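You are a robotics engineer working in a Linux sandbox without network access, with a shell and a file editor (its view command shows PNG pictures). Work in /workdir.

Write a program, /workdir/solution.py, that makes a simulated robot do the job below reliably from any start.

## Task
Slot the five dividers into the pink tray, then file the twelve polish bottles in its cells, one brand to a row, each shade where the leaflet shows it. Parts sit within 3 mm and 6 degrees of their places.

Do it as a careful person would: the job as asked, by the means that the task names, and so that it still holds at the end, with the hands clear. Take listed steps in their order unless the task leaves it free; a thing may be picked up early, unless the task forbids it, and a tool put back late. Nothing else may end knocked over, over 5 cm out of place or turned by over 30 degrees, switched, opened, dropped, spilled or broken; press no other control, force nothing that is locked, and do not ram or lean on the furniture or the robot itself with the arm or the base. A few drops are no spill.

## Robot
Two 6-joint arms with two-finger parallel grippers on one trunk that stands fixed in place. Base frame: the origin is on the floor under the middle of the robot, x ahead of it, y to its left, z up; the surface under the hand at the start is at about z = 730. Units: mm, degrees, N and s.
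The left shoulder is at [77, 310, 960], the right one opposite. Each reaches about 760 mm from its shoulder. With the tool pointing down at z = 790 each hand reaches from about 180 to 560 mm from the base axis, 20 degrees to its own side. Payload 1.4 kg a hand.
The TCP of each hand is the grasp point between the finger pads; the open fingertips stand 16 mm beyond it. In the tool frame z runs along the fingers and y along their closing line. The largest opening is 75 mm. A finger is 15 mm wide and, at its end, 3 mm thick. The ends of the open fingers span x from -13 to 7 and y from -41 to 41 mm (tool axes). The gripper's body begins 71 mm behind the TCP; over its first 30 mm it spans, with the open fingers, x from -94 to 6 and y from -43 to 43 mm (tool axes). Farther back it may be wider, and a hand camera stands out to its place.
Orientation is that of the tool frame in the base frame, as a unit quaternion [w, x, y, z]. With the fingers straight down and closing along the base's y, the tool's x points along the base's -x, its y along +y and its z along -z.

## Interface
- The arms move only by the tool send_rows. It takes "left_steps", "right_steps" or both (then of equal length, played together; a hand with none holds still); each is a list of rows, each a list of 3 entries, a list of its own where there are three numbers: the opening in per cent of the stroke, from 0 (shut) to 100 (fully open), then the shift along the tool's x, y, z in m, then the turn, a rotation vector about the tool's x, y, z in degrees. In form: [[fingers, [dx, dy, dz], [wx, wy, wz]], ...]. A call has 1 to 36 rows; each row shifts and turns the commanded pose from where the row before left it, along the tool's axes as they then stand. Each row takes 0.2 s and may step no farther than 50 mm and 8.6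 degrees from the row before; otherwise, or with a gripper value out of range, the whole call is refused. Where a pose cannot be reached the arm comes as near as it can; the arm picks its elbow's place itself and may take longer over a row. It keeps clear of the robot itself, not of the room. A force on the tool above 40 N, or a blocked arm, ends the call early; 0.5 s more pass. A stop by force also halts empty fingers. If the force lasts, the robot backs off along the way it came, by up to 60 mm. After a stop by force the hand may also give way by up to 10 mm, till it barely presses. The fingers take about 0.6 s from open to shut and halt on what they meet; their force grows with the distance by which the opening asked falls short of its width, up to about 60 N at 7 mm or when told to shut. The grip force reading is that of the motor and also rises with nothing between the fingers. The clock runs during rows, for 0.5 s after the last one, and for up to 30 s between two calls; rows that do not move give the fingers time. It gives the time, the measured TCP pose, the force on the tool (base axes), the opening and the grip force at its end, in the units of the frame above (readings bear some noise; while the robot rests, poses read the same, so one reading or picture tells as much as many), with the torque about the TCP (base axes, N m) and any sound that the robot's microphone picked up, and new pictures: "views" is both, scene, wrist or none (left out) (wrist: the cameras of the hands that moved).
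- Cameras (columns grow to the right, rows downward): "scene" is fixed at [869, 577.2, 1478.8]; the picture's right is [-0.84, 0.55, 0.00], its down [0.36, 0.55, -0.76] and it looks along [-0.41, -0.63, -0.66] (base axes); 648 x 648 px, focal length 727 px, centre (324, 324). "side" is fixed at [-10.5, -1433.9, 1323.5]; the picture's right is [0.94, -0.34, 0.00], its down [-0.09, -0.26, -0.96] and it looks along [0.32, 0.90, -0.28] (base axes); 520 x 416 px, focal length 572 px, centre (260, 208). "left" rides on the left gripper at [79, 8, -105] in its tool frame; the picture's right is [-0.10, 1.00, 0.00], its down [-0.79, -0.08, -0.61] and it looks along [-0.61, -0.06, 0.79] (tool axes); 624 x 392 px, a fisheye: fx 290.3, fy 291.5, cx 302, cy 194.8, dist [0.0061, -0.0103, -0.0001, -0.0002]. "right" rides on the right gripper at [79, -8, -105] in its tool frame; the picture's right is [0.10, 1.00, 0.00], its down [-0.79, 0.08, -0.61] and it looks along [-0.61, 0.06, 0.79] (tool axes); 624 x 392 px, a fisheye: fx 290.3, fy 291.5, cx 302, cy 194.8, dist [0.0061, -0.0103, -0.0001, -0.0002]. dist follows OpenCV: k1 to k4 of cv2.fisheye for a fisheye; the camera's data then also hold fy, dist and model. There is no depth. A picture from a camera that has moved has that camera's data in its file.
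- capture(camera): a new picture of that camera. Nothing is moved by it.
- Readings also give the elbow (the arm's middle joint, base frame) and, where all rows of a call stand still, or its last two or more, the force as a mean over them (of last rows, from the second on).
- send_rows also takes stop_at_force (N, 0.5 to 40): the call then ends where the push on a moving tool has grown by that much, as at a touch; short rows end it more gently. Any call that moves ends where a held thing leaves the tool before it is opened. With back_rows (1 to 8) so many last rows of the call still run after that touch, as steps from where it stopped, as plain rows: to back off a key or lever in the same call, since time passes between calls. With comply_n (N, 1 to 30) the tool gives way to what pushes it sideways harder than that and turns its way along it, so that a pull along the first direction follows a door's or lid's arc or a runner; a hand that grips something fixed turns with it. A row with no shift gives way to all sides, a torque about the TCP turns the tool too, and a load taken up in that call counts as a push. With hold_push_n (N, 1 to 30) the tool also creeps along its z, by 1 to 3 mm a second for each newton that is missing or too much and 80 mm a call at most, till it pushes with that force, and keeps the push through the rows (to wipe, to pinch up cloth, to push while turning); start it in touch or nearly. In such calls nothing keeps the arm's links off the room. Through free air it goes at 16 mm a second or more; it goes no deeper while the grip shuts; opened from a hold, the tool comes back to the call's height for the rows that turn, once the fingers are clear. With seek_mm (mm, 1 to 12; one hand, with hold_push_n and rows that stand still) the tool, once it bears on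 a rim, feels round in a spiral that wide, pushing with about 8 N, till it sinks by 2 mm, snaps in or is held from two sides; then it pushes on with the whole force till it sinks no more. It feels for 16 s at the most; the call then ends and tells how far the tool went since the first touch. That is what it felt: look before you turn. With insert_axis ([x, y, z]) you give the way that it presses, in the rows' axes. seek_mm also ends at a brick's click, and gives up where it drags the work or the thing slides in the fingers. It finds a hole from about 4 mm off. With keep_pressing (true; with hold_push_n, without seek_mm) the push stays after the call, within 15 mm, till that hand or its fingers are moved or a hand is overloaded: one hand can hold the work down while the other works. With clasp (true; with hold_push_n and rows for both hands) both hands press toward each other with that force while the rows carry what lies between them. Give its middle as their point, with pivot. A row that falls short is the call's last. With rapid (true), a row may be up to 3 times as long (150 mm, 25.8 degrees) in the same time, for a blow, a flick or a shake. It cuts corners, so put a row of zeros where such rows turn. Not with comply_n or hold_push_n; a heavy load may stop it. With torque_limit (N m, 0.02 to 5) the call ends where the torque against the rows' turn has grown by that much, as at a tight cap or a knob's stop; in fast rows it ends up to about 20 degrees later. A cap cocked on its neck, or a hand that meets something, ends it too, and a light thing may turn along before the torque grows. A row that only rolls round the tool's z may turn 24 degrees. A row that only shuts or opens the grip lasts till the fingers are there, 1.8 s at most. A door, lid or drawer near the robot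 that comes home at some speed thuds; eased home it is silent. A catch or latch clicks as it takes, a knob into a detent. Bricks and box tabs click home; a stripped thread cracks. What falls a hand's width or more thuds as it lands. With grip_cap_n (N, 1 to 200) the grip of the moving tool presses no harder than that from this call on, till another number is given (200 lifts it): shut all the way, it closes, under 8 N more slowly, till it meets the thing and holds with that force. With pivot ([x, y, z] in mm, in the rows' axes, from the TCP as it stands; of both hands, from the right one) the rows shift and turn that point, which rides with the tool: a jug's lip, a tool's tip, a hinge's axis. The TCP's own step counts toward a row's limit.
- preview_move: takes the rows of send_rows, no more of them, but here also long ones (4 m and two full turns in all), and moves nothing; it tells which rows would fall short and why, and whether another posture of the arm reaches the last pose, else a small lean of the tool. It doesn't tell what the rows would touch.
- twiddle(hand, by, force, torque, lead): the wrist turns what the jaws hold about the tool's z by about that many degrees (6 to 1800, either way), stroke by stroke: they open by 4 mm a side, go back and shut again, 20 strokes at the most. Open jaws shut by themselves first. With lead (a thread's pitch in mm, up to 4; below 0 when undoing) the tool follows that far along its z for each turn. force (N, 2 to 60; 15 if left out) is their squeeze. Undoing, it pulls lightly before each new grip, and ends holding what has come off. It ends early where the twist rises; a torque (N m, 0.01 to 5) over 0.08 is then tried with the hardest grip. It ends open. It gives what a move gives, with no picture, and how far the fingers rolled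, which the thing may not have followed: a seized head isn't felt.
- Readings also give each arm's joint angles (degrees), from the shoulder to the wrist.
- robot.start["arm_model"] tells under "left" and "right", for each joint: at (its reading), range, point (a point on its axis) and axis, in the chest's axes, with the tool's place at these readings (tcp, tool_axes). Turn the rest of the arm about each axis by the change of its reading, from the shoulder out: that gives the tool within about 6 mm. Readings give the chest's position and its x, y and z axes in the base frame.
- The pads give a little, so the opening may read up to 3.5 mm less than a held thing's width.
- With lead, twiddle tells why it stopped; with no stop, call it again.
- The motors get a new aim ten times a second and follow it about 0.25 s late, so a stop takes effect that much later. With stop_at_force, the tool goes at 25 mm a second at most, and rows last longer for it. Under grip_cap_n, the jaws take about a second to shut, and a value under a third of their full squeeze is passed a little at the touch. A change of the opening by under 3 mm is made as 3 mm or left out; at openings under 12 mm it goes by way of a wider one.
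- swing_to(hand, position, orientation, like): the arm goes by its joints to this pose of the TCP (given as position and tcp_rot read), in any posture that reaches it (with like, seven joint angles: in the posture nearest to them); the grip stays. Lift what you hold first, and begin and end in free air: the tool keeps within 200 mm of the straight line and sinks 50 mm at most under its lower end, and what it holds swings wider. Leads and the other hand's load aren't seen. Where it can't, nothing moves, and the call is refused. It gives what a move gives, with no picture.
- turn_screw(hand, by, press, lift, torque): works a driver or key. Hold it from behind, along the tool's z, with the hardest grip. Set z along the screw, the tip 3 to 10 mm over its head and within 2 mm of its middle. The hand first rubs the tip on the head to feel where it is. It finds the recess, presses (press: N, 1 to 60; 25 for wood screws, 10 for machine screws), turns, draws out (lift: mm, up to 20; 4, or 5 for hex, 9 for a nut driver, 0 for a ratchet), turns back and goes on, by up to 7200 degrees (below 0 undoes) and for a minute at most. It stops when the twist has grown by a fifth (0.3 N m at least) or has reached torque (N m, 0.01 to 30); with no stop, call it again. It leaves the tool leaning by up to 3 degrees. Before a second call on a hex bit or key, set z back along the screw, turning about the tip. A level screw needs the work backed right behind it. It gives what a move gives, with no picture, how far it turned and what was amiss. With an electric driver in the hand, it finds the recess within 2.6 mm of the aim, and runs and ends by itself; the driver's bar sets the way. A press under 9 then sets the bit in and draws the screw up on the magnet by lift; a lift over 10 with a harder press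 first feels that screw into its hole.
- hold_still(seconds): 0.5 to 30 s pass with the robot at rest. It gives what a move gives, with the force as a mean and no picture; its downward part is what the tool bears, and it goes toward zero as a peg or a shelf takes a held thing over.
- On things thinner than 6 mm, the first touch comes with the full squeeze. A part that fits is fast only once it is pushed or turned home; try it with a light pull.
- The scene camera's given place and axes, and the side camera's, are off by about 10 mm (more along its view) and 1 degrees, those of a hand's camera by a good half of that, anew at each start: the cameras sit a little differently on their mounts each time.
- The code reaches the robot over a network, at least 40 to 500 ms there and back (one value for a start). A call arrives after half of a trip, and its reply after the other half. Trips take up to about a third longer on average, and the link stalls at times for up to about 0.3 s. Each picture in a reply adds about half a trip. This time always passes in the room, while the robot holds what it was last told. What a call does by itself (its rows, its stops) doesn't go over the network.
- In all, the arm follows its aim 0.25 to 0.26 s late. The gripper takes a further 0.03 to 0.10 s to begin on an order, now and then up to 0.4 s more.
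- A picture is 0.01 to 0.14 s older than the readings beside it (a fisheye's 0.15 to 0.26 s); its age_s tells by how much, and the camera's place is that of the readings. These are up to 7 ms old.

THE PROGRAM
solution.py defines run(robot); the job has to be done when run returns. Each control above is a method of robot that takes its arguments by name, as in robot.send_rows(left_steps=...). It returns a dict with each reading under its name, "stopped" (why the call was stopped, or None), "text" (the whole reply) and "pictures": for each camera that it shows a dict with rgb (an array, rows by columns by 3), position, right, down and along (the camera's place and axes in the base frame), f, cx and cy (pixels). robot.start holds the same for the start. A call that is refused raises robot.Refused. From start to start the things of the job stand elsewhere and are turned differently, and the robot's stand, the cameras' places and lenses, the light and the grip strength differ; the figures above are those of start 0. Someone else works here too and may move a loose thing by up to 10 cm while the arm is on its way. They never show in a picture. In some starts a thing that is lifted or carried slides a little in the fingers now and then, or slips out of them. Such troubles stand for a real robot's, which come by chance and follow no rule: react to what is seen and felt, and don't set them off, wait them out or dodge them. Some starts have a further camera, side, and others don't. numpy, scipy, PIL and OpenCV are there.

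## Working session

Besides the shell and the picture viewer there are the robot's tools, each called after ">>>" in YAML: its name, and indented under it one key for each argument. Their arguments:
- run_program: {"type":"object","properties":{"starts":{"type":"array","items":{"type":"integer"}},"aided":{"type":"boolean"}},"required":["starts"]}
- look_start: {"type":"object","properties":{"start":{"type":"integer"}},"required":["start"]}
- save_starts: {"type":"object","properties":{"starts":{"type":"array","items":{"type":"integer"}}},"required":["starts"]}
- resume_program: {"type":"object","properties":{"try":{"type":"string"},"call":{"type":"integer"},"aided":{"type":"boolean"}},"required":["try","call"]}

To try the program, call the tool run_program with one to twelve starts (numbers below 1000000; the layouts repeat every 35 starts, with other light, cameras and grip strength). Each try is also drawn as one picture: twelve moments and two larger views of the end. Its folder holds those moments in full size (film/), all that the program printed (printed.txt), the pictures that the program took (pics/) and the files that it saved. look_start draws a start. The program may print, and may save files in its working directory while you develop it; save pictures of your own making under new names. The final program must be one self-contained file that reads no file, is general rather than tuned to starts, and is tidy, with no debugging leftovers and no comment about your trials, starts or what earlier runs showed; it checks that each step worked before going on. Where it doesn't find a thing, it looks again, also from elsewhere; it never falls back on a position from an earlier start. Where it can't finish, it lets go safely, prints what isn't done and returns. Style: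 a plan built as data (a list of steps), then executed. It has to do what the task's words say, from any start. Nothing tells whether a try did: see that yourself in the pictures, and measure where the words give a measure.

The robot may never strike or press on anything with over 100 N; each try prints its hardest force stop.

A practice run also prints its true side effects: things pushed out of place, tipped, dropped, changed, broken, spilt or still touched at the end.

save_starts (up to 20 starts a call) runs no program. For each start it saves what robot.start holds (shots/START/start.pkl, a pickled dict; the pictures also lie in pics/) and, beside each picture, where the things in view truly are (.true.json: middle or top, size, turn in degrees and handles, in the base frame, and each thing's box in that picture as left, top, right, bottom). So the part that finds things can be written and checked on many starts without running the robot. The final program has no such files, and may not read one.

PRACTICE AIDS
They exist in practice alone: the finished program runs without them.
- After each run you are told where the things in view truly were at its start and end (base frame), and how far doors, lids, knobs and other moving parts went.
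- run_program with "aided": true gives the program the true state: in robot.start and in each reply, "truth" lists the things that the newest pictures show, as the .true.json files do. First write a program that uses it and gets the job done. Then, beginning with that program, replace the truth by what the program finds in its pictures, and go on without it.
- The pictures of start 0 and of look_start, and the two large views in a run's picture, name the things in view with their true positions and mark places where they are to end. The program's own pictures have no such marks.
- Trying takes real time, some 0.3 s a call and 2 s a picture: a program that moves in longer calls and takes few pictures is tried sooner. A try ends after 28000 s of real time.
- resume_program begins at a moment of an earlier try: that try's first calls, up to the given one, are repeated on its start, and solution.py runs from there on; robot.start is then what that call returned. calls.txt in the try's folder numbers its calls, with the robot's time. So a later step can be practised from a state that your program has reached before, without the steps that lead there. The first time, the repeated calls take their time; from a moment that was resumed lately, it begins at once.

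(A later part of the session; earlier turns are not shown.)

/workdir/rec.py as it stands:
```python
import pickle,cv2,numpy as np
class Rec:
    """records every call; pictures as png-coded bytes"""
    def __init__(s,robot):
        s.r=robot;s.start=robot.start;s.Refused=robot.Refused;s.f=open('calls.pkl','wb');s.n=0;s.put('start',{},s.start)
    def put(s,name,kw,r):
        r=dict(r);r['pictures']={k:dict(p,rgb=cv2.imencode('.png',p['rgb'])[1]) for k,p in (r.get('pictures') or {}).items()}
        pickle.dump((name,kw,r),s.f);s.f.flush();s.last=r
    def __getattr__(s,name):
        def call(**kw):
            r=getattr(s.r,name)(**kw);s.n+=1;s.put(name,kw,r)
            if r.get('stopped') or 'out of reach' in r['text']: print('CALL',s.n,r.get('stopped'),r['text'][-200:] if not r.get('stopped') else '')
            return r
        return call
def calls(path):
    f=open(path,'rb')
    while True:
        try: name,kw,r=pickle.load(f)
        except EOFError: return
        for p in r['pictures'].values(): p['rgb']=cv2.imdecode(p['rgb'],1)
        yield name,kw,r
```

>>> run_program:
  starts: [409,410,411,412,413,414]
  aided: false

```text
start 409: the program ran to its end; ended at 1267 s after 533 calls; force stops 0; side effects: none; picture: runs/041_start409/film.png
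truly, at the start (base frame, mm): long divider middle [320.0, 120.0, 749.0], turned -90.0 degrees; long divider middle [357.0, 120.0, 749.0], turned -90.0 degrees; short divider middle [307.0, -50.0, 749.0], turned -90.0 degrees; short divider middle [340.0, -50.0, 749.0], turned -90.0 degrees; short divider middle [373.0, -50.0, 749.0], turned -90.0 degrees; polish bottle middle [498.0, -226.0, 776.0], turned 119.0 degrees; polish bottle middle [584.0, 176.0, 776.0], turned -50.0 degrees; polish bottle middle [644.0, -138.0, 770.0], turned -58.0 degrees; polish bottle middle [497.0, 314.0, 776.0], turned 113.0 degrees; polish bottle middle [456.0, 173.0, 778.0], turned 28.0 degrees; polish bottle middle [425.0, -250.0, 778.0], turned -48.0 degrees; polish bottle middle [594.0, 252.0, 778.0], turned -146.0 degrees; polish bottle middle [609.0, -314.0, 772.0], turned 69.0 degrees; polish bottle middle [577.0, -226.0, 772.0], turned -166.0 degrees; polish bottle middle [377.0, 264.0, 772.0], turned 48.0 degrees; polish bottle middle [589.0, -129.0, 772.0], turned 100.0 degrees
truly, at the end (base frame, mm): long divider middle [522.0, 37.0, 753.0], turned -90.0 degrees; long divider middle [482.0, 37.0, 753.0], turned -90.0 degrees; short divider middle [502.0, -4.0, 753.0], turned -180.0 degrees; short divider middle [502.0, 37.0, 753.0], turned 0.0 degrees; short divider middle [502.0, 77.0, 753.0], turned 0.0 degrees; polish bottle middle [543.0, 99.0, 780.0], turned 91.0 degrees; polish bottle middle [545.0, 57.0, 780.0], turned -91.0 degrees; polish bottle middle [545.0, 17.0, 780.0], turned -88.0 degrees; polish bottle middle [542.0, -23.0, 780.0], turned 91.0 degrees; polish bottle middle [502.0, 99.0, 782.0], turned -31.0 degrees; polish bottle middle [503.0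, 58.0, 782.0], turned 42.0 degrees; polish bottle middle [504.0, 16.0, 782.0], turned -146.0 degrees; polish bottle middle [503.0, -25.0, 782.0], turned 69.0 degrees; polish bottle middle [462.0, 99.0, 776.0], turned -89.0 degrees; polish bottle middle [462.0, 57.0, 776.0], turned 0.0 degrees; polish bottle middle [462.0, 17.0, 776.0], turned 89.0 degrees
Trouble: the right arm stopped short: stopped in row 6 (right hand): the held thing left the tool; the commanded pose is now the measured one
Trouble: the yellow slipped out of the fingers
Trouble: the yellow is not where it was
All dividers and bottles are in their places.

start 410: the program ran to its end; ended at 1078 s after 473 calls; force stops 0; side effects: none; picture: runs/041_start410/film.png
truly, at the start (base frame, mm): long divider middle [270.0, 170.0, 749.0], turned -90.0 degrees; long divider middle [307.0, 170.0, 749.0], turned -90.0 degrees; short divider middle [257.0, 0.0, 749.0], turned -90.0 degrees; short divider middle [290.0, 0.0, 749.0], turned -90.0 degrees; short divider middle [323.0, 0.0, 749.0], turned -90.0 degrees; polish bottle middle [437.0, -114.0, 776.0], turned -115.0 degrees; polish bottle middle [453.0, 271.0, 776.0], turned -67.0 degrees; polish bottle middle [462.0, -182.0, 776.0], turned 66.0 degrees; polish bottle middle [452.0, 336.0, 776.0], turned 30.0 degrees; polish bottle middle [344.0, 177.0, 778.0], turned -45.0 degrees; polish bottle middle [321.0, -186.0, 778.0], turned -166.0 degrees; polish bottle middle [528.0, 331.0, 778.0], turned -104.0 degrees; polish bottle middle [240.0, -105.0, 778.0], turned 79.0 degrees; polish bottle middle [615.0, -179.0, 743.0], turned -174.0 degrees; polish bottle middle [336.0, 360.0, 772.0], turned -28.0 degrees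; polish bottle middle [575.0, -106.0, 766.0], turned 2.0 degrees
truly, at the end (base frame, mm): long divider middle [430.0, 85.0, 753.0], turned -90.0 degrees; long divider middle [470.0, 85.0, 753.0], turned -90.0 degrees; short divider middle [449.0, 43.0, 753.0], turned 0.0 degrees; short divider middle [450.0, 126.0, 753.0], turned 0.0 degrees; short divider middle [450.0, 85.0, 753.0], turned 0.0 degrees; polish bottle middle [490.0, 145.0, 780.0], turned -90.0 degrees; polish bottle middle [491.0, 106.0, 780.0], turned -90.0 degrees; polish bottle middle [491.0, 64.0, 780.0], turned 90.0 degrees; polish bottle middle [490.0, 23.0, 780.0], turned -90.0 degrees; polish bottle middle [450.0, 148.0, 782.0], turned 58.0 degrees; polish bottle middle [449.0, 105.0, 782.0], turned 179.0 degrees; polish bottle middle [449.0, 65.0, 782.0], turned -179.0 degrees; polish bottle middle [449.0, 23.0, 782.0], turned 169.0 degrees; polish bottle middle [410.0, 146.0, 776.0], turned 88.0 degrees; polish bottle middle [408.0, 107.0, 776.0], turned -91.0 degrees; polish bottle middle [408.0, 63.0, 776.0], turned 91.0 degrees
Trouble: the brown slid in the fingers and may have turned
All dividers and bottles are in their places.

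start 411: the program ran to its end; ended at 996 s after 414 calls; force stops 0; side effects: none; picture: runs/041_start411/film.png
truly, at the start (base frame, mm): long divider middle [220.0, 70.0, 749.0], turned -90.0 degrees; long divider middle [257.0, 70.0, 749.0], turned -90.0 degrees; short divider middle [207.0, -100.0, 749.0], turned -90.0 degrees; short divider middle [240.0, -100.0, 749.0], turned -90.0 degrees; short divider middle [273.0, -100.0, 749.0], turned -90.0 degrees; polish bottle middle [377.0, -192.0, 776.0], turned -111.0 degrees; polish bottle middle [271.0, 193.0, 776.0], turned -158.0 degrees; polish bottle middle [458.0, -256.0, 776.0], turned -169.0 degrees; polish bottle middle [365.0, 182.0, 776.0], turned -176.0 degrees; polish bottle middle [343.0, 108.0, 778.0], turned -124.0 degrees; polish bottle middle [290.0, -339.0, 772.0], turned -69.0 degrees; polish bottle middle [455.0, 205.0, 778.0], turned 131.0 degrees; polish bottle middle [229.0, -203.0, 778.0], turned 180.0 degrees; polish bottle middle [469.0, -191.0, 772.0], turned -21.0 degrees; polish bottle middle [410.0, 263.0, 772.0], turned 57.0 degrees; polish bottle middle [523.0, -256.0, 766.0], turned 156.0 degrees
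truly, at the end (base frame, mm): long divider middle [421.0, -14.0, 753.0], turned -90.0 degrees; long divider middle [380.0, -14.0, 753.0], turned -90.0 degrees; short divider middle [401.0, -55.0, 753.0], turned 0.0 degrees; short divider middle [400.0, 27.0, 753.0], turned 0.0 degrees; short divider middle [401.0, -14.0, 753.0], turned 0.0 degrees; polish bottle middle [441.0, 46.0, 780.0], turned -90.0 degrees; polish bottle middle [441.0, 6.0, 780.0], turned -91.0 degrees; polish bottle middle [441.0, -34.0, 780.0], turned -90.0 degrees; polish bottle middle [442.0, -76.0, 780.0], turned 91.0 degrees; polish bottle middle [401.0, 47.0, 782.0], turned 131.0 degrees; polish bottle middle [401.0, 7.0, 782.0], turned -143.0 degrees; polish bottle middle [400.0, -35.0, 782.0], turned 146.0 degrees; polish bottle middle [401.0, -77.0, 782.0], turned 165.0 degrees; polish bottle middle [362.0, 48.0, 776.0], turned 0.0 degrees; polish bottle middle [359.0, 6.0, 776.0], turned -1.0 degrees; polish bottle middle [360.0, -34.0, 776.0], turned -180.0 degrees
All dividers and bottles are in their places.

start 412: the program ran to its end; ended at 1124 s after 466 calls; force stops 0; side effects: none; picture: runs/041_start412/film.png
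truly, at the start (base frame, mm): long divider middle [370.0, 20.0, 749.0], turned -90.0 degrees; long divider middle [407.0, 20.0, 749.0], turned -90.0 degrees; short divider middle [357.0, -150.0, 749.0], turned -90.0 degrees; short divider middle [390.0, -150.0, 749.0], turned -90.0 degrees; short divider middle [423.0, -150.0, 749.0], turned -90.0 degrees; polish bottle middle [706.0, -308.0, 770.0], turned 156.0 degrees; polish bottle middle [590.0, 57.0, 776.0], turned 72.0 degrees; polish bottle middle [678.0, -237.0, 773.0], turned -136.0 degrees; polish bottle middle [490.0, 174.0, 776.0], turned -146.0 degrees; polish bottle middle [459.0, 47.0, 778.0], turned 99.0 degrees; polish bottle middle [403.0, -289.0, 778.0], turned -117.0 degrees; polish bottle middle [643.0, 157.0, 778.0], turned 125.0 degrees; polish bottle middle [338.0, -248.0, 778.0], turned -91.0 degrees; polish bottle middle [599.0, -333.0, 772.0], turned 24.0 degrees; polish bottle middle [598.0, 217.0, 772.0], turned -62.0 degrees; polish bottle middle [561.0, -268.0, 772.0], turned 12.0 degrees
truly, at the end (base frame, mm): long divider middle [536.0, -69.0, 753.0], turned -92.0 degrees; long divider middle [495.0, -68.0, 753.0], turned -92.0 degrees; short divider middle [515.0, -109.0, 753.0], turned 179.0 degrees; short divider middle [517.0, -27.0, 753.0], turned 179.0 degrees; short divider middle [516.0, -69.0, 753.0], turned 178.0 degrees; polish bottle middle [557.0, -7.0, 780.0], turned -92.0 degrees; polish bottle middle [557.0, -51.0, 780.0], turned 88.0 degrees; polish bottle middle [557.0, -92.0, 780.0], turned -92.0 degrees; polish bottle middle [555.0, -130.0, 780.0], turned -90.0 degrees; polish bottle middle [519.0, -8.0, 782.0], turned 67.0 degrees; polish bottle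 middle [518.0, -48.0, 782.0], turned -28.0 degrees; polish bottle middle [517.0, -90.0, 782.0], turned 139.0 degrees; polish bottle middle [515.0, -130.0, 782.0], turned -18.0 degrees; polish bottle middle [479.0, -5.0, 776.0], turned -1.0 degrees; polish bottle middle [476.0, -47.0, 776.0], turned -92.0 degrees; polish bottle middle [474.0, -88.0, 776.0], turned -1.0 degrees
All dividers and bottles are in their places.

start 413: the program ran to its end; ended at 1410 s after 613 calls; force stops 0; side effects: none; picture: runs/041_start413/film.png
truly, at the start (base frame, mm): long divider middle [370.0, 20.0, 749.0], turned -90.0 degrees; long divider middle [407.0, 20.0, 749.0], turned -90.0 degrees; short divider middle [357.0, -150.0, 749.0], turned -90.0 degrees; short divider middle [390.0, -150.0, 749.0], turned -90.0 degrees; short divider middle [423.0, -150.0, 749.0], turned -90.0 degrees; polish bottle middle [582.0, -236.0, 776.0], turned 3.0 degrees; polish bottle middle [609.0, 123.0, 776.0], turned -28.0 degrees; polish bottle middle [540.0, -305.0, 776.0], turned -104.0 degrees; polish bottle middle [517.0, 192.0, 776.0], turned 8.0 degrees; polish bottle middle [444.0, -63.0, 778.0], turned -86.0 degrees; polish bottle middle [428.0, -353.0, 778.0], turned 107.0 degrees; polish bottle middle [610.0, 175.0, 778.0], turned -104.0 degrees; polish bottle middle [398.0, -254.0, 778.0], turned 163.0 degrees; polish bottle middle [705.0, -262.0, 766.0], turned -36.0 degrees; polish bottle middle [437.0, 148.0, 772.0], turned -126.0 degrees; polish bottle middle [645.0, -263.0, 772.0], turned -172.0 degrees
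truly, at the end (base frame, mm): long divider middle [535.0, -69.0, 753.0], turned -89.0 degrees; long divider middle [495.0, -69.0, 753.0], turned -90.0 degrees; short divider middle [515.0, -28.0, 753.0], turned -180.0 degrees; short divider middle [515.0, -69.0, 753.0], turned -180.0 degrees; short divider middle [516.0, -110.0, 753.0], turned -179.0 degrees; polish bottle middle [556.0, -9.0, 780.0], turned 90.0 degrees; polish bottle middle [557.0, -50.0, 780.0], turned -91.0 degrees; polish bottle middle [557.0, -89.0, 780.0], turned -89.0 degrees; polish bottle middle [556.0, -131.0, 780.0], turned -89.0 degrees; polish bottle middle [515.0, -8.0, 782.0], turned 154.0 degrees; polish bottle middle [515.0, -48.0, 782.0], turned -148.0 degrees; polish bottle middle [515.0, -89.0, 782.0], turned -179.0 degrees; polish bottle middle [515.0, -131.0, 782.0], turned -62.0 degrees; polish bottle middle [475.0, -7.0, 776.0], turned 0.0 degrees; polish bottle middle [474.0, -50.0, 776.0], turned -180.0 degrees; polish bottle middle [476.0, -90.0, 776.0], turned -179.0 degrees
Trouble: the left arm stopped short: stopped in row 7 (left hand): the held thing left the tool; the commanded pose is now the measured one
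Trouble: the blue slipped out of the fingers
All dividers and bottles are in their places.

start 414: the program ran to its end; ended at 1455 s after 603 calls; force stops 0; side effects: none; picture: runs/041_start414/film.png
truly, at the start (base frame, mm): long divider middle [320.0, 220.0, 749.0], turned -90.0 degrees; long divider middle [357.0, 220.0, 749.0], turned -90.0 degrees; short divider middle [307.0, 50.0, 749.0], turned -90.0 degrees; short divider middle [340.0, 50.0, 749.0], turned -90.0 degrees; short divider middle [373.0, 50.0, 749.0], turned -90.0 degrees; polish bottle middle [579.0, -20.0, 776.0], turned 21.0 degrees; polish bottle middle [661.0, 69.0, 750.0], turned 6.0 degrees; polish bottle middle [510.0, -87.0, 776.0], turned -113.0 degrees; polish bottle middle [535.0, 350.0, 776.0], turned 125.0 degrees; polish bottle middle [472.0, 253.0, 778.0], turned -126.0 degrees; polish bottle middle [328.0, -86.0, 778.0], turned -28.0 degrees; polish bottle middle [592.0, 327.0, 778.0], turned 10.0 degrees; polish bottle middle [525.0, -212.0, 772.0], turned -172.0 degrees; polish bottle middle [659.0, -76.0, 743.0], turned -150.0 degrees; polish bottle middle [402.0, 358.0, 772.0], turned -69.0 degrees; polish bottle middle [646.0, -39.0, 766.0], turned -137.0 degrees
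truly, at the end (base frame, mm): long divider middle [521.0, 137.0, 753.0], turned -90.0 degrees; long divider middle [480.0, 137.0, 753.0], turned -90.0 degrees; short divider middle [501.0, 178.0, 753.0], turned 0.0 degrees; short divider middle [501.0, 137.0, 753.0], turned 0.0 degrees; short divider middle [500.0, 96.0, 753.0], turned 0.0 degrees; polish bottle middle [542.0, 199.0, 780.0], turned 91.0 degrees; polish bottle middle [542.0, 157.0, 780.0], turned 89.0 degrees; polish bottle middle [540.0, 117.0, 780.0], turned -91.0 degrees; polish bottle middle [541.0, 76.0, 780.0], turned 91.0 degrees; polish bottle middle [500.0, 198.0, 782.0], turned -78.0 degrees; polish bottle middle [501.0, 158.0, 782.0], turned 16.0 degrees; polish bottle middle [501.0, 116.0, 782.0], turned 9.0 degrees; polish bottle middle [500.0, 75.0, 782.0], turned -97.0 degrees; polish bottle middle [462.0, 199.0, 776.0], turned 0.0 degrees; polish bottle middle [460.0, 157.0, 776.0], turned 0.0 degrees; polish bottle middle [461.0, 116.0, 776.0], turned -179.0 degrees
Trouble: the grey is not where it was
All dividers and bottles are in their places.
```

```bash
cd /workdir && md5sum solution.py final_041.py && cat ej.py && ls runs | tail -20
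```

```text
99257c9e9b625a7b0aad123ae8ad4a66  solution.py
99257c9e9b625a7b0aad123ae8ad4a66  final_041.py
"""judge pasted end truths: one line per start, 'start: x y yaw; ...' for 2 long, 3 short, 11 bottles"""
import sys
from ev import judge
for l in sys.stdin:
    s,r=l.split(':');P=[[float(v) for v in p.split()] for p in r.split(';')]
    N=['long divider']*2+['short divider']*3+['bottle']*11;H=[26]*5+[80]*4+[84]*4+[72]*3
    print(s,judge([dict(name=n,centre=p[:2],yaw=p[2] if len(p)>2 else 0,size=[0,0,h],tilt=0) for n,h,p in zip(N,H,P)]))
038_start400
038_start401
038_start402
038_start403
038_start404
038_start405
039_start400
039_start401
040_start375
040_start400
040_start401
040_start406
040_start407
040_start408
041_start409
041_start410
041_start411
041_start412
041_start413
041_start414
```

```bash
cd /workdir && python3 ej.py <<'EOF'
409: 522 37 -90;482 37 -90;502 -4 180;502 37 0;502 77 0;543 99 91;545 57 -91;545 17 -88;542 -23 91;502 99;503 58;504 16;503 -25;462 99 -89;462 57 0;462 17 89
410: 430 85 -90;470 85 -90;449 43 0;450 126 0;450 85 0;490 145 -90;491 106 -90;491 64 90;490 23 -90;450 148;449 105;449 65;449 23;410 146 88;408 107 -91;408 63 91
411: 421 -14 -90;380 -14 -90;401 -55 0;400 27 0;401 -14 0;441 46 -90;441 6 -91;441 -34 -90;442 -76 91;401 47;401 7;400 -35;401 -77;362 48 0;359 6 -1;360 -34 180
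412: 536 -69 -92;495 -68 -92;515 -109 179;517 -27 179;516 -69 178;557 -7 -92;557 -51 88;557 -92 -92;555 -130 -90;519 -8;518 -48;517 -90;515 -130;479 -5 -1;476 -47 -92;474 -88 -1
413: 535 -69 -89;495 -69 -90;515 -28 180;515 -69 180;516 -110 -179;556 -9 90;557 -50 -91;557 -89 -89;556 -131 -89;515 -8;515 -48;515 -89;515 -131;475 -7 0;474 -50 180;476 -90 -179
414: 521 137 -90;480 137 -90;501 178 0;501 137 0;500 96 0;542 199 91;542 157 89;540 117 -91;541 76 91;500 198;501 158;501 116;500 75;462 199 0;460 157 0;461 116 -179
EOF
```

```text
409 5d 11b yaw 0: 0.7/1 2.0/-1 2.1/2 2.0/1 0.7 1.2 2.0 1.0 1.2/1 1.0/0 1.2/-1
410 5d 11b yaw 0: 1.5/0 0.7/0 0.4/0 0.9/0 1.7 0.9 1.1 0.9 1.2/-2 1.9/-1 1.5/1
411 5d 11b yaw 0: 1.6/0 0.8/-1 0.8/0 0.6/1 0.6 0.6 0.8 1.6 2.5/0 0.8/-1 0.6/0
412 5d 11b yaw -2: 2.0/-0 1.9/-0 2.1/-0 1.1/2 1.7 1.6 2.1 1.0 2.4/1 0.7/-0 0.4/1
413 5d 11b yaw 0: 1.8/-0 2.0/-1 0.7/1 1.0/1 0.6 0.5 0.6 0.8 1.5/-0 1.2/-0 1.7/1
414 5d 11b yaw 0: 0.6/1 0.6/-1 1.7/-1 0.8/1 0.8 0.6 0.6 0.8 2.5/0 0.6/0 1.5/1
```

```bash
cd /workdir && ls runs/041_start409 runs/041_start409/film && ls runs/041_start409/pics | tail -8 && for s in 409 410 411 412 413 414; do echo == $s; tail -8 runs/041_start$s/printed.txt; done
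```

```text
runs/041_start409:
calls.txt
film
film.png
pics
printed.txt
solution.py

runs/041_start409/film:
00_0s.png
01_51s.png
02_105s.png
03_154s.png
04_219s.png
05_308s.png
06_392s.png
07_552s.png
08_759s.png
09_988s.png
10_1100s.png
11_1267s.png
572_right.json
572_right.png
576_right.json
576_right.png
581_left.json
581_left.png
584_left.json
584_left.png
== 409
Trouble: the right arm stopped short: stopped in row 6 (right hand): the held thing left the tool; the commanded pose is now the measured one
Trouble: the yellow slipped out of the fingers
Trouble: the yellow is not where it was
All dividers and bottles are in their places.
== 410
Trouble: the brown slid in the fingers and may have turned
All dividers and bottles are in their places.
== 411
All dividers and bottles are in their places.
== 412
All dividers and bottles are in their places.
== 413
Trouble: the left arm stopped short: stopped in row 7 (left hand): the held thing left the tool; the commanded pose is now the measured one
Trouble: the blue slipped out of the fingers
All dividers and bottles are in their places.
== 414
Trouble: the grey is not where it was
All dividers and bottles are in their places.
```

>>> run_program:
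  starts: [415,416,417,418,419,420]

```text
start 415: the program ran to its end; ended at 1745 s after 629 calls; force stops 0; side effects: none; picture: runs/042_start415/film.png
truly, at the start (base frame, mm): long divider middle [370.0, 120.0, 749.0], turned -90.0 degrees; long divider middle [407.0, 120.0, 749.0], turned -90.0 degrees; short divider middle [357.0, -50.0, 749.0], turned -90.0 degrees; short divider middle [390.0, -50.0, 749.0], turned -90.0 degrees; short divider middle [423.0, -50.0, 749.0], turned -90.0 degrees; polish bottle middle [572.0, -177.0, 776.0], turned -167.0 degrees; polish bottle middle [363.0, 261.0, 776.0], turned 3.0 degrees; polish bottle middle [714.0, -184.0, 760.0], turned -171.0 degrees; polish bottle middle [545.0, 311.0, 776.0], turned 61.0 degrees; polish bottle middle [525.0, 187.0, 778.0], turned -12.0 degrees; polish bottle middle [477.0, -294.0, 772.0], turned -138.0 degrees; polish bottle middle [613.0, 229.0, 778.0], turned 148.0 degrees; polish bottle middle [342.0, -164.0, 778.0], turned 22.0 degrees; polish bottle middle [603.0, -228.0, 772.0], turned 131.0 degrees; polish bottle middle [470.0, 275.0, 772.0], turned -83.0 degrees; polish bottle middle [680.0, -117.0, 766.0], turned 34.0 degrees
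truly, at the end (base frame, mm): long divider middle [534.0, 34.0, 753.0], turned 91.0 degrees; long divider middle [494.0, 33.0, 753.0], turned -88.0 degrees; short divider middle [514.0, 33.0, 753.0], turned 1.0 degrees; short divider middle [512.0, 74.0, 753.0], turned 1.0 degrees; short divider middle [515.0, -8.0, 753.0], turned -178.0 degrees; polish bottle middle [553.0, 96.0, 780.0], turned 91.0 degrees; polish bottle middle [554.0, 56.0, 780.0], turned -89.0 degrees; polish bottle middle [557.0, 14.0, 780.0], turned 91.0 degrees; polish bottle middle [557.0, -27.0, 780.0], turned 94.0 degrees; polish bottle middle [512.0, 97.0, 782.0], turned 3.0 degrees; polish bottle middle [512.0, 54.0, 782.0], turned -62.0 degrees; polish bottle middle [514.0, 13.0, 782.0], turned 149.0 degrees; polish bottle middle [516.0, -30.0, 782.0], turned -79.0 degrees; polish bottle middle [471.0, 92.0, 776.0], turned 91.0 degrees; polish bottle middle [472.0, 52.0, 776.0], turned -89.0 degrees; polish bottle middle [472.0, 11.0, 776.0], turned -89.0 degrees
Trouble: the pink is not where it was
Trouble: the fingers did not get round the black
All dividers and bottles are in their places.

start 416: the program ran to its end; ended at 1500 s after 561 calls; force stops 0; side effects: none; picture: runs/042_start416/film.png
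truly, at the start (base frame, mm): long divider middle [370.0, 120.0, 749.0], turned -90.0 degrees; long divider middle [407.0, 120.0, 749.0], turned -90.0 degrees; short divider middle [357.0, -50.0, 749.0], turned -90.0 degrees; short divider middle [390.0, -50.0, 749.0], turned -90.0 degrees; short divider middle [423.0, -50.0, 749.0], turned -90.0 degrees; polish bottle middle [540.0, -130.0, 776.0], turned -90.0 degrees; polish bottle middle [384.0, 315.0, 776.0], turned -152.0 degrees; polish bottle middle [614.0, -126.0, 776.0], turned -96.0 degrees; polish bottle middle [540.0, 275.0, 776.0], turned -76.0 degrees; polish bottle middle [490.0, 170.0, 778.0], turned 111.0 degrees; polish bottle middle [439.0, -245.0, 778.0], turned -124.0 degrees; polish bottle middle [610.0, 275.0, 778.0], turned -104.0 degrees; polish bottle middle [411.0, -142.0, 778.0], turned -124.0 degrees; polish bottle middle [713.0, -176.0, 766.0], turned -154.0 degrees; polish bottle middle [470.0, 275.0, 772.0], turned -83.0 degrees; polish bottle middle [592.0, -226.0, 772.0], turned 71.0 degrees
truly, at the end (base frame, mm): long divider middle [537.0, 40.0, 753.0], turned -80.0 degrees; long divider middle [497.0, 33.0, 753.0], turned -80.0 degrees; short divider middle [524.0, -4.0, 753.0], turned -169.0 degrees; short divider middle [517.0, 36.0, 753.0], turned 10.0 degrees; short divider middle [510.0, 77.0, 753.0], turned 10.0 degrees; polish bottle middle [547.0, 103.0, 780.0], turned 101.0 degrees; polish bottle middle [552.0, 64.0, 780.0], turned 101.0 degrees; polish bottle middle [559.0, 23.0, 780.0], turned -80.0 degrees; polish bottle middle [569.0, -17.0, 780.0], turned -80.0 degrees; polish bottle middle [506.0, 98.0, 782.0], turned 44.0 degrees; polish bottle middle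 [513.0, 58.0, 782.0], turned -40.0 degrees; polish bottle middle [521.0, 15.0, 782.0], turned -109.0 degrees; polish bottle middle [528.0, -23.0, 782.0], turned 155.0 degrees; polish bottle middle [466.0, 89.0, 776.0], turned -168.0 degrees; polish bottle middle [473.0, 49.0, 776.0], turned -80.0 degrees; polish bottle middle [482.0, 9.0, 776.0], turned 99.0 degrees
All dividers and bottles are in their places.

start 417: the program ran to its end; ended at 1492 s after 629 calls; force stops 0; side effects: none; picture: runs/042_start417/film.png
truly, at the start (base frame, mm): long divider middle [320.0, 70.0, 749.0], turned -90.0 degrees; long divider middle [357.0, 70.0, 749.0], turned -90.0 degrees; short divider middle [307.0, -100.0, 749.0], turned -90.0 degrees; short divider middle [340.0, -100.0, 749.0], turned -90.0 degrees; short divider middle [373.0, -100.0, 749.0], turned -90.0 degrees; polish bottle middle [659.0, -170.0, 748.0], turned 17.0 degrees; polish bottle middle [663.0, 99.0, 746.0], turned -64.0 degrees; polish bottle middle [543.0, -237.0, 776.0], turned 66.0 degrees; polish bottle middle [418.0, 221.0, 776.0], turned 179.0 degrees; polish bottle middle [395.0, 67.0, 778.0], turned -90.0 degrees; polish bottle middle [336.0, -231.0, 778.0], turned -153.0 degrees; polish bottle middle [427.0, 176.0, 778.0], turned 83.0 degrees; polish bottle middle [623.0, -340.0, 772.0], turned 1.0 degrees; polish bottle middle [598.0, -243.0, 772.0], turned -41.0 degrees; polish bottle middle [578.0, 178.0, 772.0], turned 109.0 degrees; polish bottle middle [486.0, -242.0, 772.0], turned -133.0 degrees
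truly, at the end (base frame, mm): long divider middle [522.0, -19.0, 753.0], turned -91.0 degrees; long divider middle [481.0, -19.0, 753.0], turned -91.0 degrees; short divider middle [501.0, -60.0, 753.0], turned 180.0 degrees; short divider middle [502.0, 22.0, 753.0], turned -1.0 degrees; short divider middle [502.0, -19.0, 753.0], turned 179.0 degrees; polish bottle middle [543.0, 41.0, 780.0], turned 89.0 degrees; polish bottle middle [543.0, 1.0, 780.0], turned -91.0 degrees; polish bottle middle [542.0, -40.0, 780.0], turned 89.0 degrees; polish bottle middle [541.0, -81.0, 780.0], turned 89.0 degrees; polish bottle middle [504.0, 42.0, 782.0], turned -106.0 degrees; polish bottle middle [502.0, 2.0, 782.0], turned 116.0 degrees; polish bottle middle [502.0, -40.0, 782.0], turned 8.0 degrees; polish bottle middle [502.0, -81.0, 782.0], turned 0.0 degrees; polish bottle middle [462.0, 43.0, 776.0], turned -1.0 degrees; polish bottle middle [461.0, 1.0, 776.0], turned 89.0 degrees; polish bottle middle [460.0, -39.0, 776.0], turned 179.0 degrees
Trouble: the grey is not where it was
Trouble: the blue slid in the fingers and may have turned
Trouble: the right arm stopped short: stopped in row 6 (right hand): the held thing left the tool; the commanded pose is now the measured one
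Trouble: the yellow slipped out of the fingers
All dividers and bottles are in their places.

start 418: the program ran to its end; ended at 1589 s after 693 calls; force stops 0; side effects: none; picture: runs/042_start418/film.png
truly, at the start (base frame, mm): long divider middle [270.0, 120.0, 749.0], turned -90.0 degrees; long divider middle [307.0, 120.0, 749.0], turned -90.0 degrees; short divider middle [257.0, -50.0, 749.0], turned -90.0 degrees; short divider middle [290.0, -50.0, 749.0], turned -90.0 degrees; short divider middle [323.0, -50.0, 749.0], turned -90.0 degrees; polish bottle middle [452.0, -180.0, 776.0], turned -89.0 degrees; polish bottle middle [262.0, 251.0, 776.0], turned 79.0 degrees; polish bottle middle [630.0, -223.0, 746.0], turned 60.0 degrees; polish bottle middle [440.0, 275.0, 776.0], turned -76.0 degrees; polish bottle middle [370.0, 200.0, 778.0], turned -104.0 degrees; polish bottle middle [325.0, -240.0, 778.0], turned -110.0 degrees; polish bottle middle [538.0, 307.0, 778.0], turned 35.0 degrees; polish bottle middle [471.0, -309.0, 772.0], turned 167.0 degrees; polish bottle middle [591.0, -174.0, 743.0], turned 179.0 degrees; polish bottle middle [370.0, 292.0, 772.0], turned 121.0 degrees; polish bottle middle [510.0, -227.0, 772.0], turned -47.0 degrees
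truly, at the end (base frame, mm): long divider middle [471.0, 38.0, 753.0], turned -90.0 degrees; long divider middle [431.0, 37.0, 753.0], turned -90.0 degrees; short divider middle [451.0, -4.0, 753.0], turned 0.0 degrees; short divider middle [451.0, 38.0, 753.0], turned 0.0 degrees; short divider middle [451.0, 79.0, 753.0], turned 0.0 degrees; polish bottle middle [492.0, 100.0, 780.0], turned -91.0 degrees; polish bottle middle [491.0, 60.0, 780.0], turned -91.0 degrees; polish bottle middle [492.0, 17.0, 780.0], turned -88.0 degrees; polish bottle middle [493.0, -23.0, 780.0], turned -90.0 degrees; polish bottle middle [452.0, 99.0, 782.0], turned -178.0 degrees; polish bottle middle [451.0, 58.0, 782.0], turned -125.0 degrees; polish bottle middle [452.0, 18.0, 782.0], turned 36.0 degrees; polish bottle middle [452.0, -24.0, 782.0], turned 124.0 degrees; polish bottle middle [410.0, 99.0, 776.0], turned 91.0 degrees; polish bottle middle [410.0, 59.0, 776.0], turned -179.0 degrees; polish bottle middle [411.0, 17.0, 776.0], turned -90.0 degrees
Trouble: the red slid in the fingers and may have turned
Trouble: the right arm stopped short: stopped in row 6 (right hand): the held thing left the tool; the commanded pose is now the measured one
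Trouble: the brown slipped out of the fingers
Trouble: the brown is not where it was
Trouble: the brown is not where it was
All dividers and bottles are in their places.

start 419: the program ran to its end; ended at 1538 s after 588 calls; force stops 0; side effects: none; picture: runs/042_start419/film.png
truly, at the start (base frame, mm): long divider middle [320.0, 120.0, 749.0], turned -90.0 degrees; long divider middle [357.0, 120.0, 749.0], turned -90.0 degrees; short divider middle [307.0, -50.0, 749.0], turned -90.0 degrees; short divider middle [340.0, -50.0, 749.0], turned -90.0 degrees; short divider middle [373.0, -50.0, 749.0], turned -90.0 degrees; polish bottle middle [509.0, -220.0, 776.0], turned 179.0 degrees; polish bottle middle [604.0, 247.0, 776.0], turned 3.0 degrees; polish bottle middle [635.0, -135.0, 770.0], turned -160.0 degrees; polish bottle middle [428.0, 293.0, 776.0], turned 173.0 degrees; polish bottle middle [471.0, 153.0, 778.0], turned -54.0 degrees; polish bottle middle [308.0, -209.0, 778.0], turned 89.0 degrees; polish bottle middle [590.0, 308.0, 778.0], turned 75.0 degrees; polish bottle middle [508.0, -296.0, 772.0], turned -116.0 degrees; polish bottle middle [488.0, -159.0, 772.0], turned -8.0 degrees; polish bottle middle [396.0, 227.0, 772.0], turned 132.0 degrees; polish bottle middle [554.0, -153.0, 772.0], turned -96.0 degrees
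truly, at the end (base frame, mm): long divider middle [522.0, 36.0, 753.0], turned -90.0 degrees; long divider middle [481.0, 36.0, 753.0], turned -90.0 degrees; short divider middle [502.0, 36.0, 753.0], turned 0.0 degrees; short divider middle [502.0, -4.0, 753.0], turned 0.0 degrees; short divider middle [502.0, 77.0, 753.0], turned 0.0 degrees; polish bottle middle [542.0, 99.0, 780.0], turned 89.0 degrees; polish bottle middle [543.0, 56.0, 780.0], turned 89.0 degrees; polish bottle middle [544.0, 15.0, 780.0], turned -90.0 degrees; polish bottle middle [542.0, -26.0, 780.0], turned 90.0 degrees; polish bottle middle [503.0, 98.0, 782.0], turned -39.0 degrees; polish bottle middle [502.0, 56.0, 782.0], turned 149.0 degrees; polish bottle middle [502.0, 15.0, 782.0], turned 75.0 degrees; polish bottle middle [502.0, -27.0, 782.0], turned -131.0 degrees; polish bottle middle [461.0, 98.0, 776.0], turned 0.0 degrees; polish bottle middle [463.0, 57.0, 776.0], turned 88.0 degrees; polish bottle middle [463.0, 16.0, 776.0], turned -91.0 degrees
Trouble: the fingers missed the black
Trouble: the yellow slid in the fingers and may have turned
All dividers and bottles are in their places.

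start 420: the program ran to its end; ended at 1191 s after 497 calls; force stops 0; side effects: none; picture: runs/042_start420/film.png
truly, at the start (base frame, mm): long divider middle [370.0, 70.0, 749.0], turned -90.0 degrees; long divider middle [407.0, 70.0, 749.0], turned -90.0 degrees; short divider middle [357.0, -100.0, 749.0], turned -90.0 degrees; short divider middle [390.0, -100.0, 749.0], turned -90.0 degrees; short divider middle [423.0, -100.0, 749.0], turned -90.0 degrees; polish bottle middle [672.0, -161.0, 770.0], turned 2.0 degrees; polish bottle middle [560.0, 125.0, 776.0], turned -5.0 degrees; polish bottle middle [553.0, -283.0, 776.0], turned -115.0 degrees; polish bottle middle [533.0, 198.0, 776.0], turned 99.0 degrees; polish bottle middle [470.0, 150.0, 778.0], turned -104.0 degrees; polish bottle middle [364.0, -259.0, 778.0], turned 21.0 degrees; polish bottle middle [561.0, 252.0, 778.0], turned -1.0 degrees; polish bottle middle [362.0, -206.0, 778.0], turned 114.0 degrees; polish bottle middle [644.0, -226.0, 772.0], turned -128.0 degrees; polish bottle middle [470.0, 225.0, 772.0], turned -83.0 degrees; polish bottle middle [578.0, -226.0, 772.0], turned -130.0 degrees
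truly, at the end (base frame, mm): long divider middle [496.0, -15.0, 753.0], turned -79.0 degrees; long divider middle [535.0, -7.0, 753.0], turned -79.0 degrees; short divider middle [523.0, -51.0, 753.0], turned -169.0 degrees; short divider middle [516.0, -12.0, 753.0], turned -169.0 degrees; short divider middle [508.0, 29.0, 753.0], turned 11.0 degrees; polish bottle middle [544.0, 55.0, 780.0], turned 100.0 degrees; polish bottle middle [552.0, 16.0, 780.0], turned -80.0 degrees; polish bottle middle [560.0, -24.0, 780.0], turned -80.0 degrees; polish bottle middle [568.0, -63.0, 780.0], turned 102.0 degrees; polish bottle middle [503.0, 48.0, 782.0], turned -153.0 degrees; polish bottle middle [512.0, 10.0, 782.0], turned 120.0 degrees; polish bottle middle [520.0, -33.0, 782.0], turned -68.0 degrees; polish bottle middle [528.0, -73.0, 782.0], turned -163.0 degrees; polish bottle middle [464.0, 41.0, 776.0], turned -168.0 degrees; polish bottle middle [471.0, 0.0, 776.0], turned -79.0 degrees; polish bottle middle [478.0, -40.0, 776.0], turned -79.0 degrees
All dividers and bottles are in their places.
```

```bash
cd /workdir && md5sum solution.py final_041.py && python3 ej.py <<'EOF'
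415: 534 34 91;494 33 -88;514 33 1;512 74 1;515 -8 -178;553 96 91;554 56 -89;557 14 91;557 -27 94;512 97;512 54;514 13;516 -30;471 92 91;472 52 -89;472 11 -89
416: 537 40 -80;497 33 -80;524 -4 -169;517 36 10;510 77 10;547 103 101;552 64 101;559 23 -80;569 -17 -80;506 98;513 58;521 15;528 -23;466 89 -168;473 49 -80;482 9 99
417: 522 -19 -91;481 -19 -91;501 -60 180;502 22 -1;502 -19 179;543 41 89;543 1 -91;542 -40 89;541 -81 89;504 42;502 2;502 -40;502 -81;462 43 -1;461 1 89;460 -39 179
418: 471 38 -90;431 37 -90;451 -4 0;451 38 0;451 79 0;492 100 -91;491 60 -91;492 17 -88;493 -23 -90;452 99;451 58;452 18;452 -24;410 99 91;410 59 -179;411 17 -90
419: 522 36 -90;481 36 -90;502 36 0;502 -4 0;502 77 0;542 99 89;543 56 89;544 15 -90;542 -26 90;503 98;502 56;502 15;502 -27;461 98 0;463 57 88;463 16 -91
420: 496 -15 -79;535 -7 -79;523 -51 -169;516 -12 -169;508 29 11;544 55 100;552 16 -80;560 -24 -80;568 -63 102;503 48;512 10;520 -33;528 -73;464 41 -168;471 0 -79;478 -40 -79
EOF
sed -n 1,80p ev.py; ls runs/042_start415 runs/042_start415/film
```

```text
99257c9e9b625a7b0aad123ae8ad4a66  solution.py
99257c9e9b625a7b0aad123ae8ad4a66  final_041.py
415 5d 11b yaw 1: 0.4/-0 1.3/-0 1.7/-0 0.7/3 2.3 1.3 0.4 1.8 1.7/-0 0.7/-0 1.5/-0
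416 5d 11b yaw 10: 1.3/1 1.8/1 2.0/-0 0.8/-0 1.1 1.5 1.3 1.2 0.7/2 0.4/-0 1.7/-1
417 5d 11b yaw -1: 1.0/-0 0.2/-0 0.3/-0 0.7/-0 1.6 0.5 0.9 1.4 0.5/-0 1.1/-0 0.3/-0
418 5d 11b yaw 0: 0.9/-1 2.1/-1 0.1/2 1.3/0 1.0 0.1 1.3 1.0 0.1/1 0.9/1 1.0/0
419 5d 11b yaw 0: 1.5/-1 0.7/-1 1.4/0 1.1/0 1.2 0.7 0.7 1.7 0.4/0 2.2/-2 2.2/-1
420 5d 11b yaw 11: 2.0/-1 0.7/-1 0.6/-1 0.9/1 1.5 1.1 1.7 1.6 0.5/1 1.2/0 1.5/0
"""evaluate pasted end truths or the last recorded truths of aided runs: errors of bottles against the dividers' grid"""
import sys,glob,pickle,numpy as np
from rec import calls
def wrap(a,p): return (a+p/2)%p-p/2
def judge(T):
    D=[t for t in T if 'divider' in t['name']];B=[t for t in T if 'bottle' in t['name']]
    c=np.mean([t['centre'][:2] for t in D],0);Lg=[t for t in D if 'long' in t['name']];S=[t for t in D if 'short' in t['name']]
    yaw=np.mean([wrap(t['yaw']-90,180) for t in Lg]*2+[wrap(t['yaw'],180) for t in S]);a=np.radians(yaw);R=np.array([[np.cos(a),-np.sin(a)],[np.sin(a),np.cos(a)]]);o=[]
    for t in B:
        p=(np.array(t['centre'][:2])-c)@R;k=np.round(p/41+[0,.5]);e=p-(k*41-[0,20.5]);h=t['size'][2]
        if abs(k[0])>1 or not -1<=k[1]<=2: o.append((9,9,'OUT'));continue
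        y=0 if h==84 else wrap(t['yaw']-yaw-90,180 if h==80 else 90)
        o.append((-k[0],-k[1],'%.1f%s%s'%(np.linalg.norm(e),'' if h==84 else '/%.0f'%y,'T%d'%t['tilt'] if abs(t['tilt'])>1 else '')))
    return '%dd %db yaw %.0f: '%(len(D),len(B),yaw)+' '.join(x[2] for x in sorted(o))
if __name__=='__main__':
  for d in sorted(glob.glob('runs/%s_start*'%sys.argv[1])):
    hist=[(n,r['truth']) for n,(nm,k,r) in enumerate(calls(d+'/calls.pkl')) if isinstance(r,dict) and r.get('truth')]
    pickle.dump(hist,open('cache/truth_%s.pkl'%d[5:],'wb'))
    T=[]
    for n,t in hist[::-1][:4]:
        T+=[x for x in t if 'centre' in x and not any(np.linalg.norm(np.array(x['centre'])-u['centre'])<8 and x['name']==u['name'] for u in T)]
    print(d[5:],judge(T))
runs/042_start415:
calls.txt
film
film.png
pics
printed.txt
solution.py

runs/042_start415/film:
00_0s.png
01_52s.png
02_121s.png
03_190s.png
04_271s.png
05_399s.png
06_565s.png
07_795s.png
08_1096s.png
09_1284s.png
10_1500s.png
11_1745s.png
```

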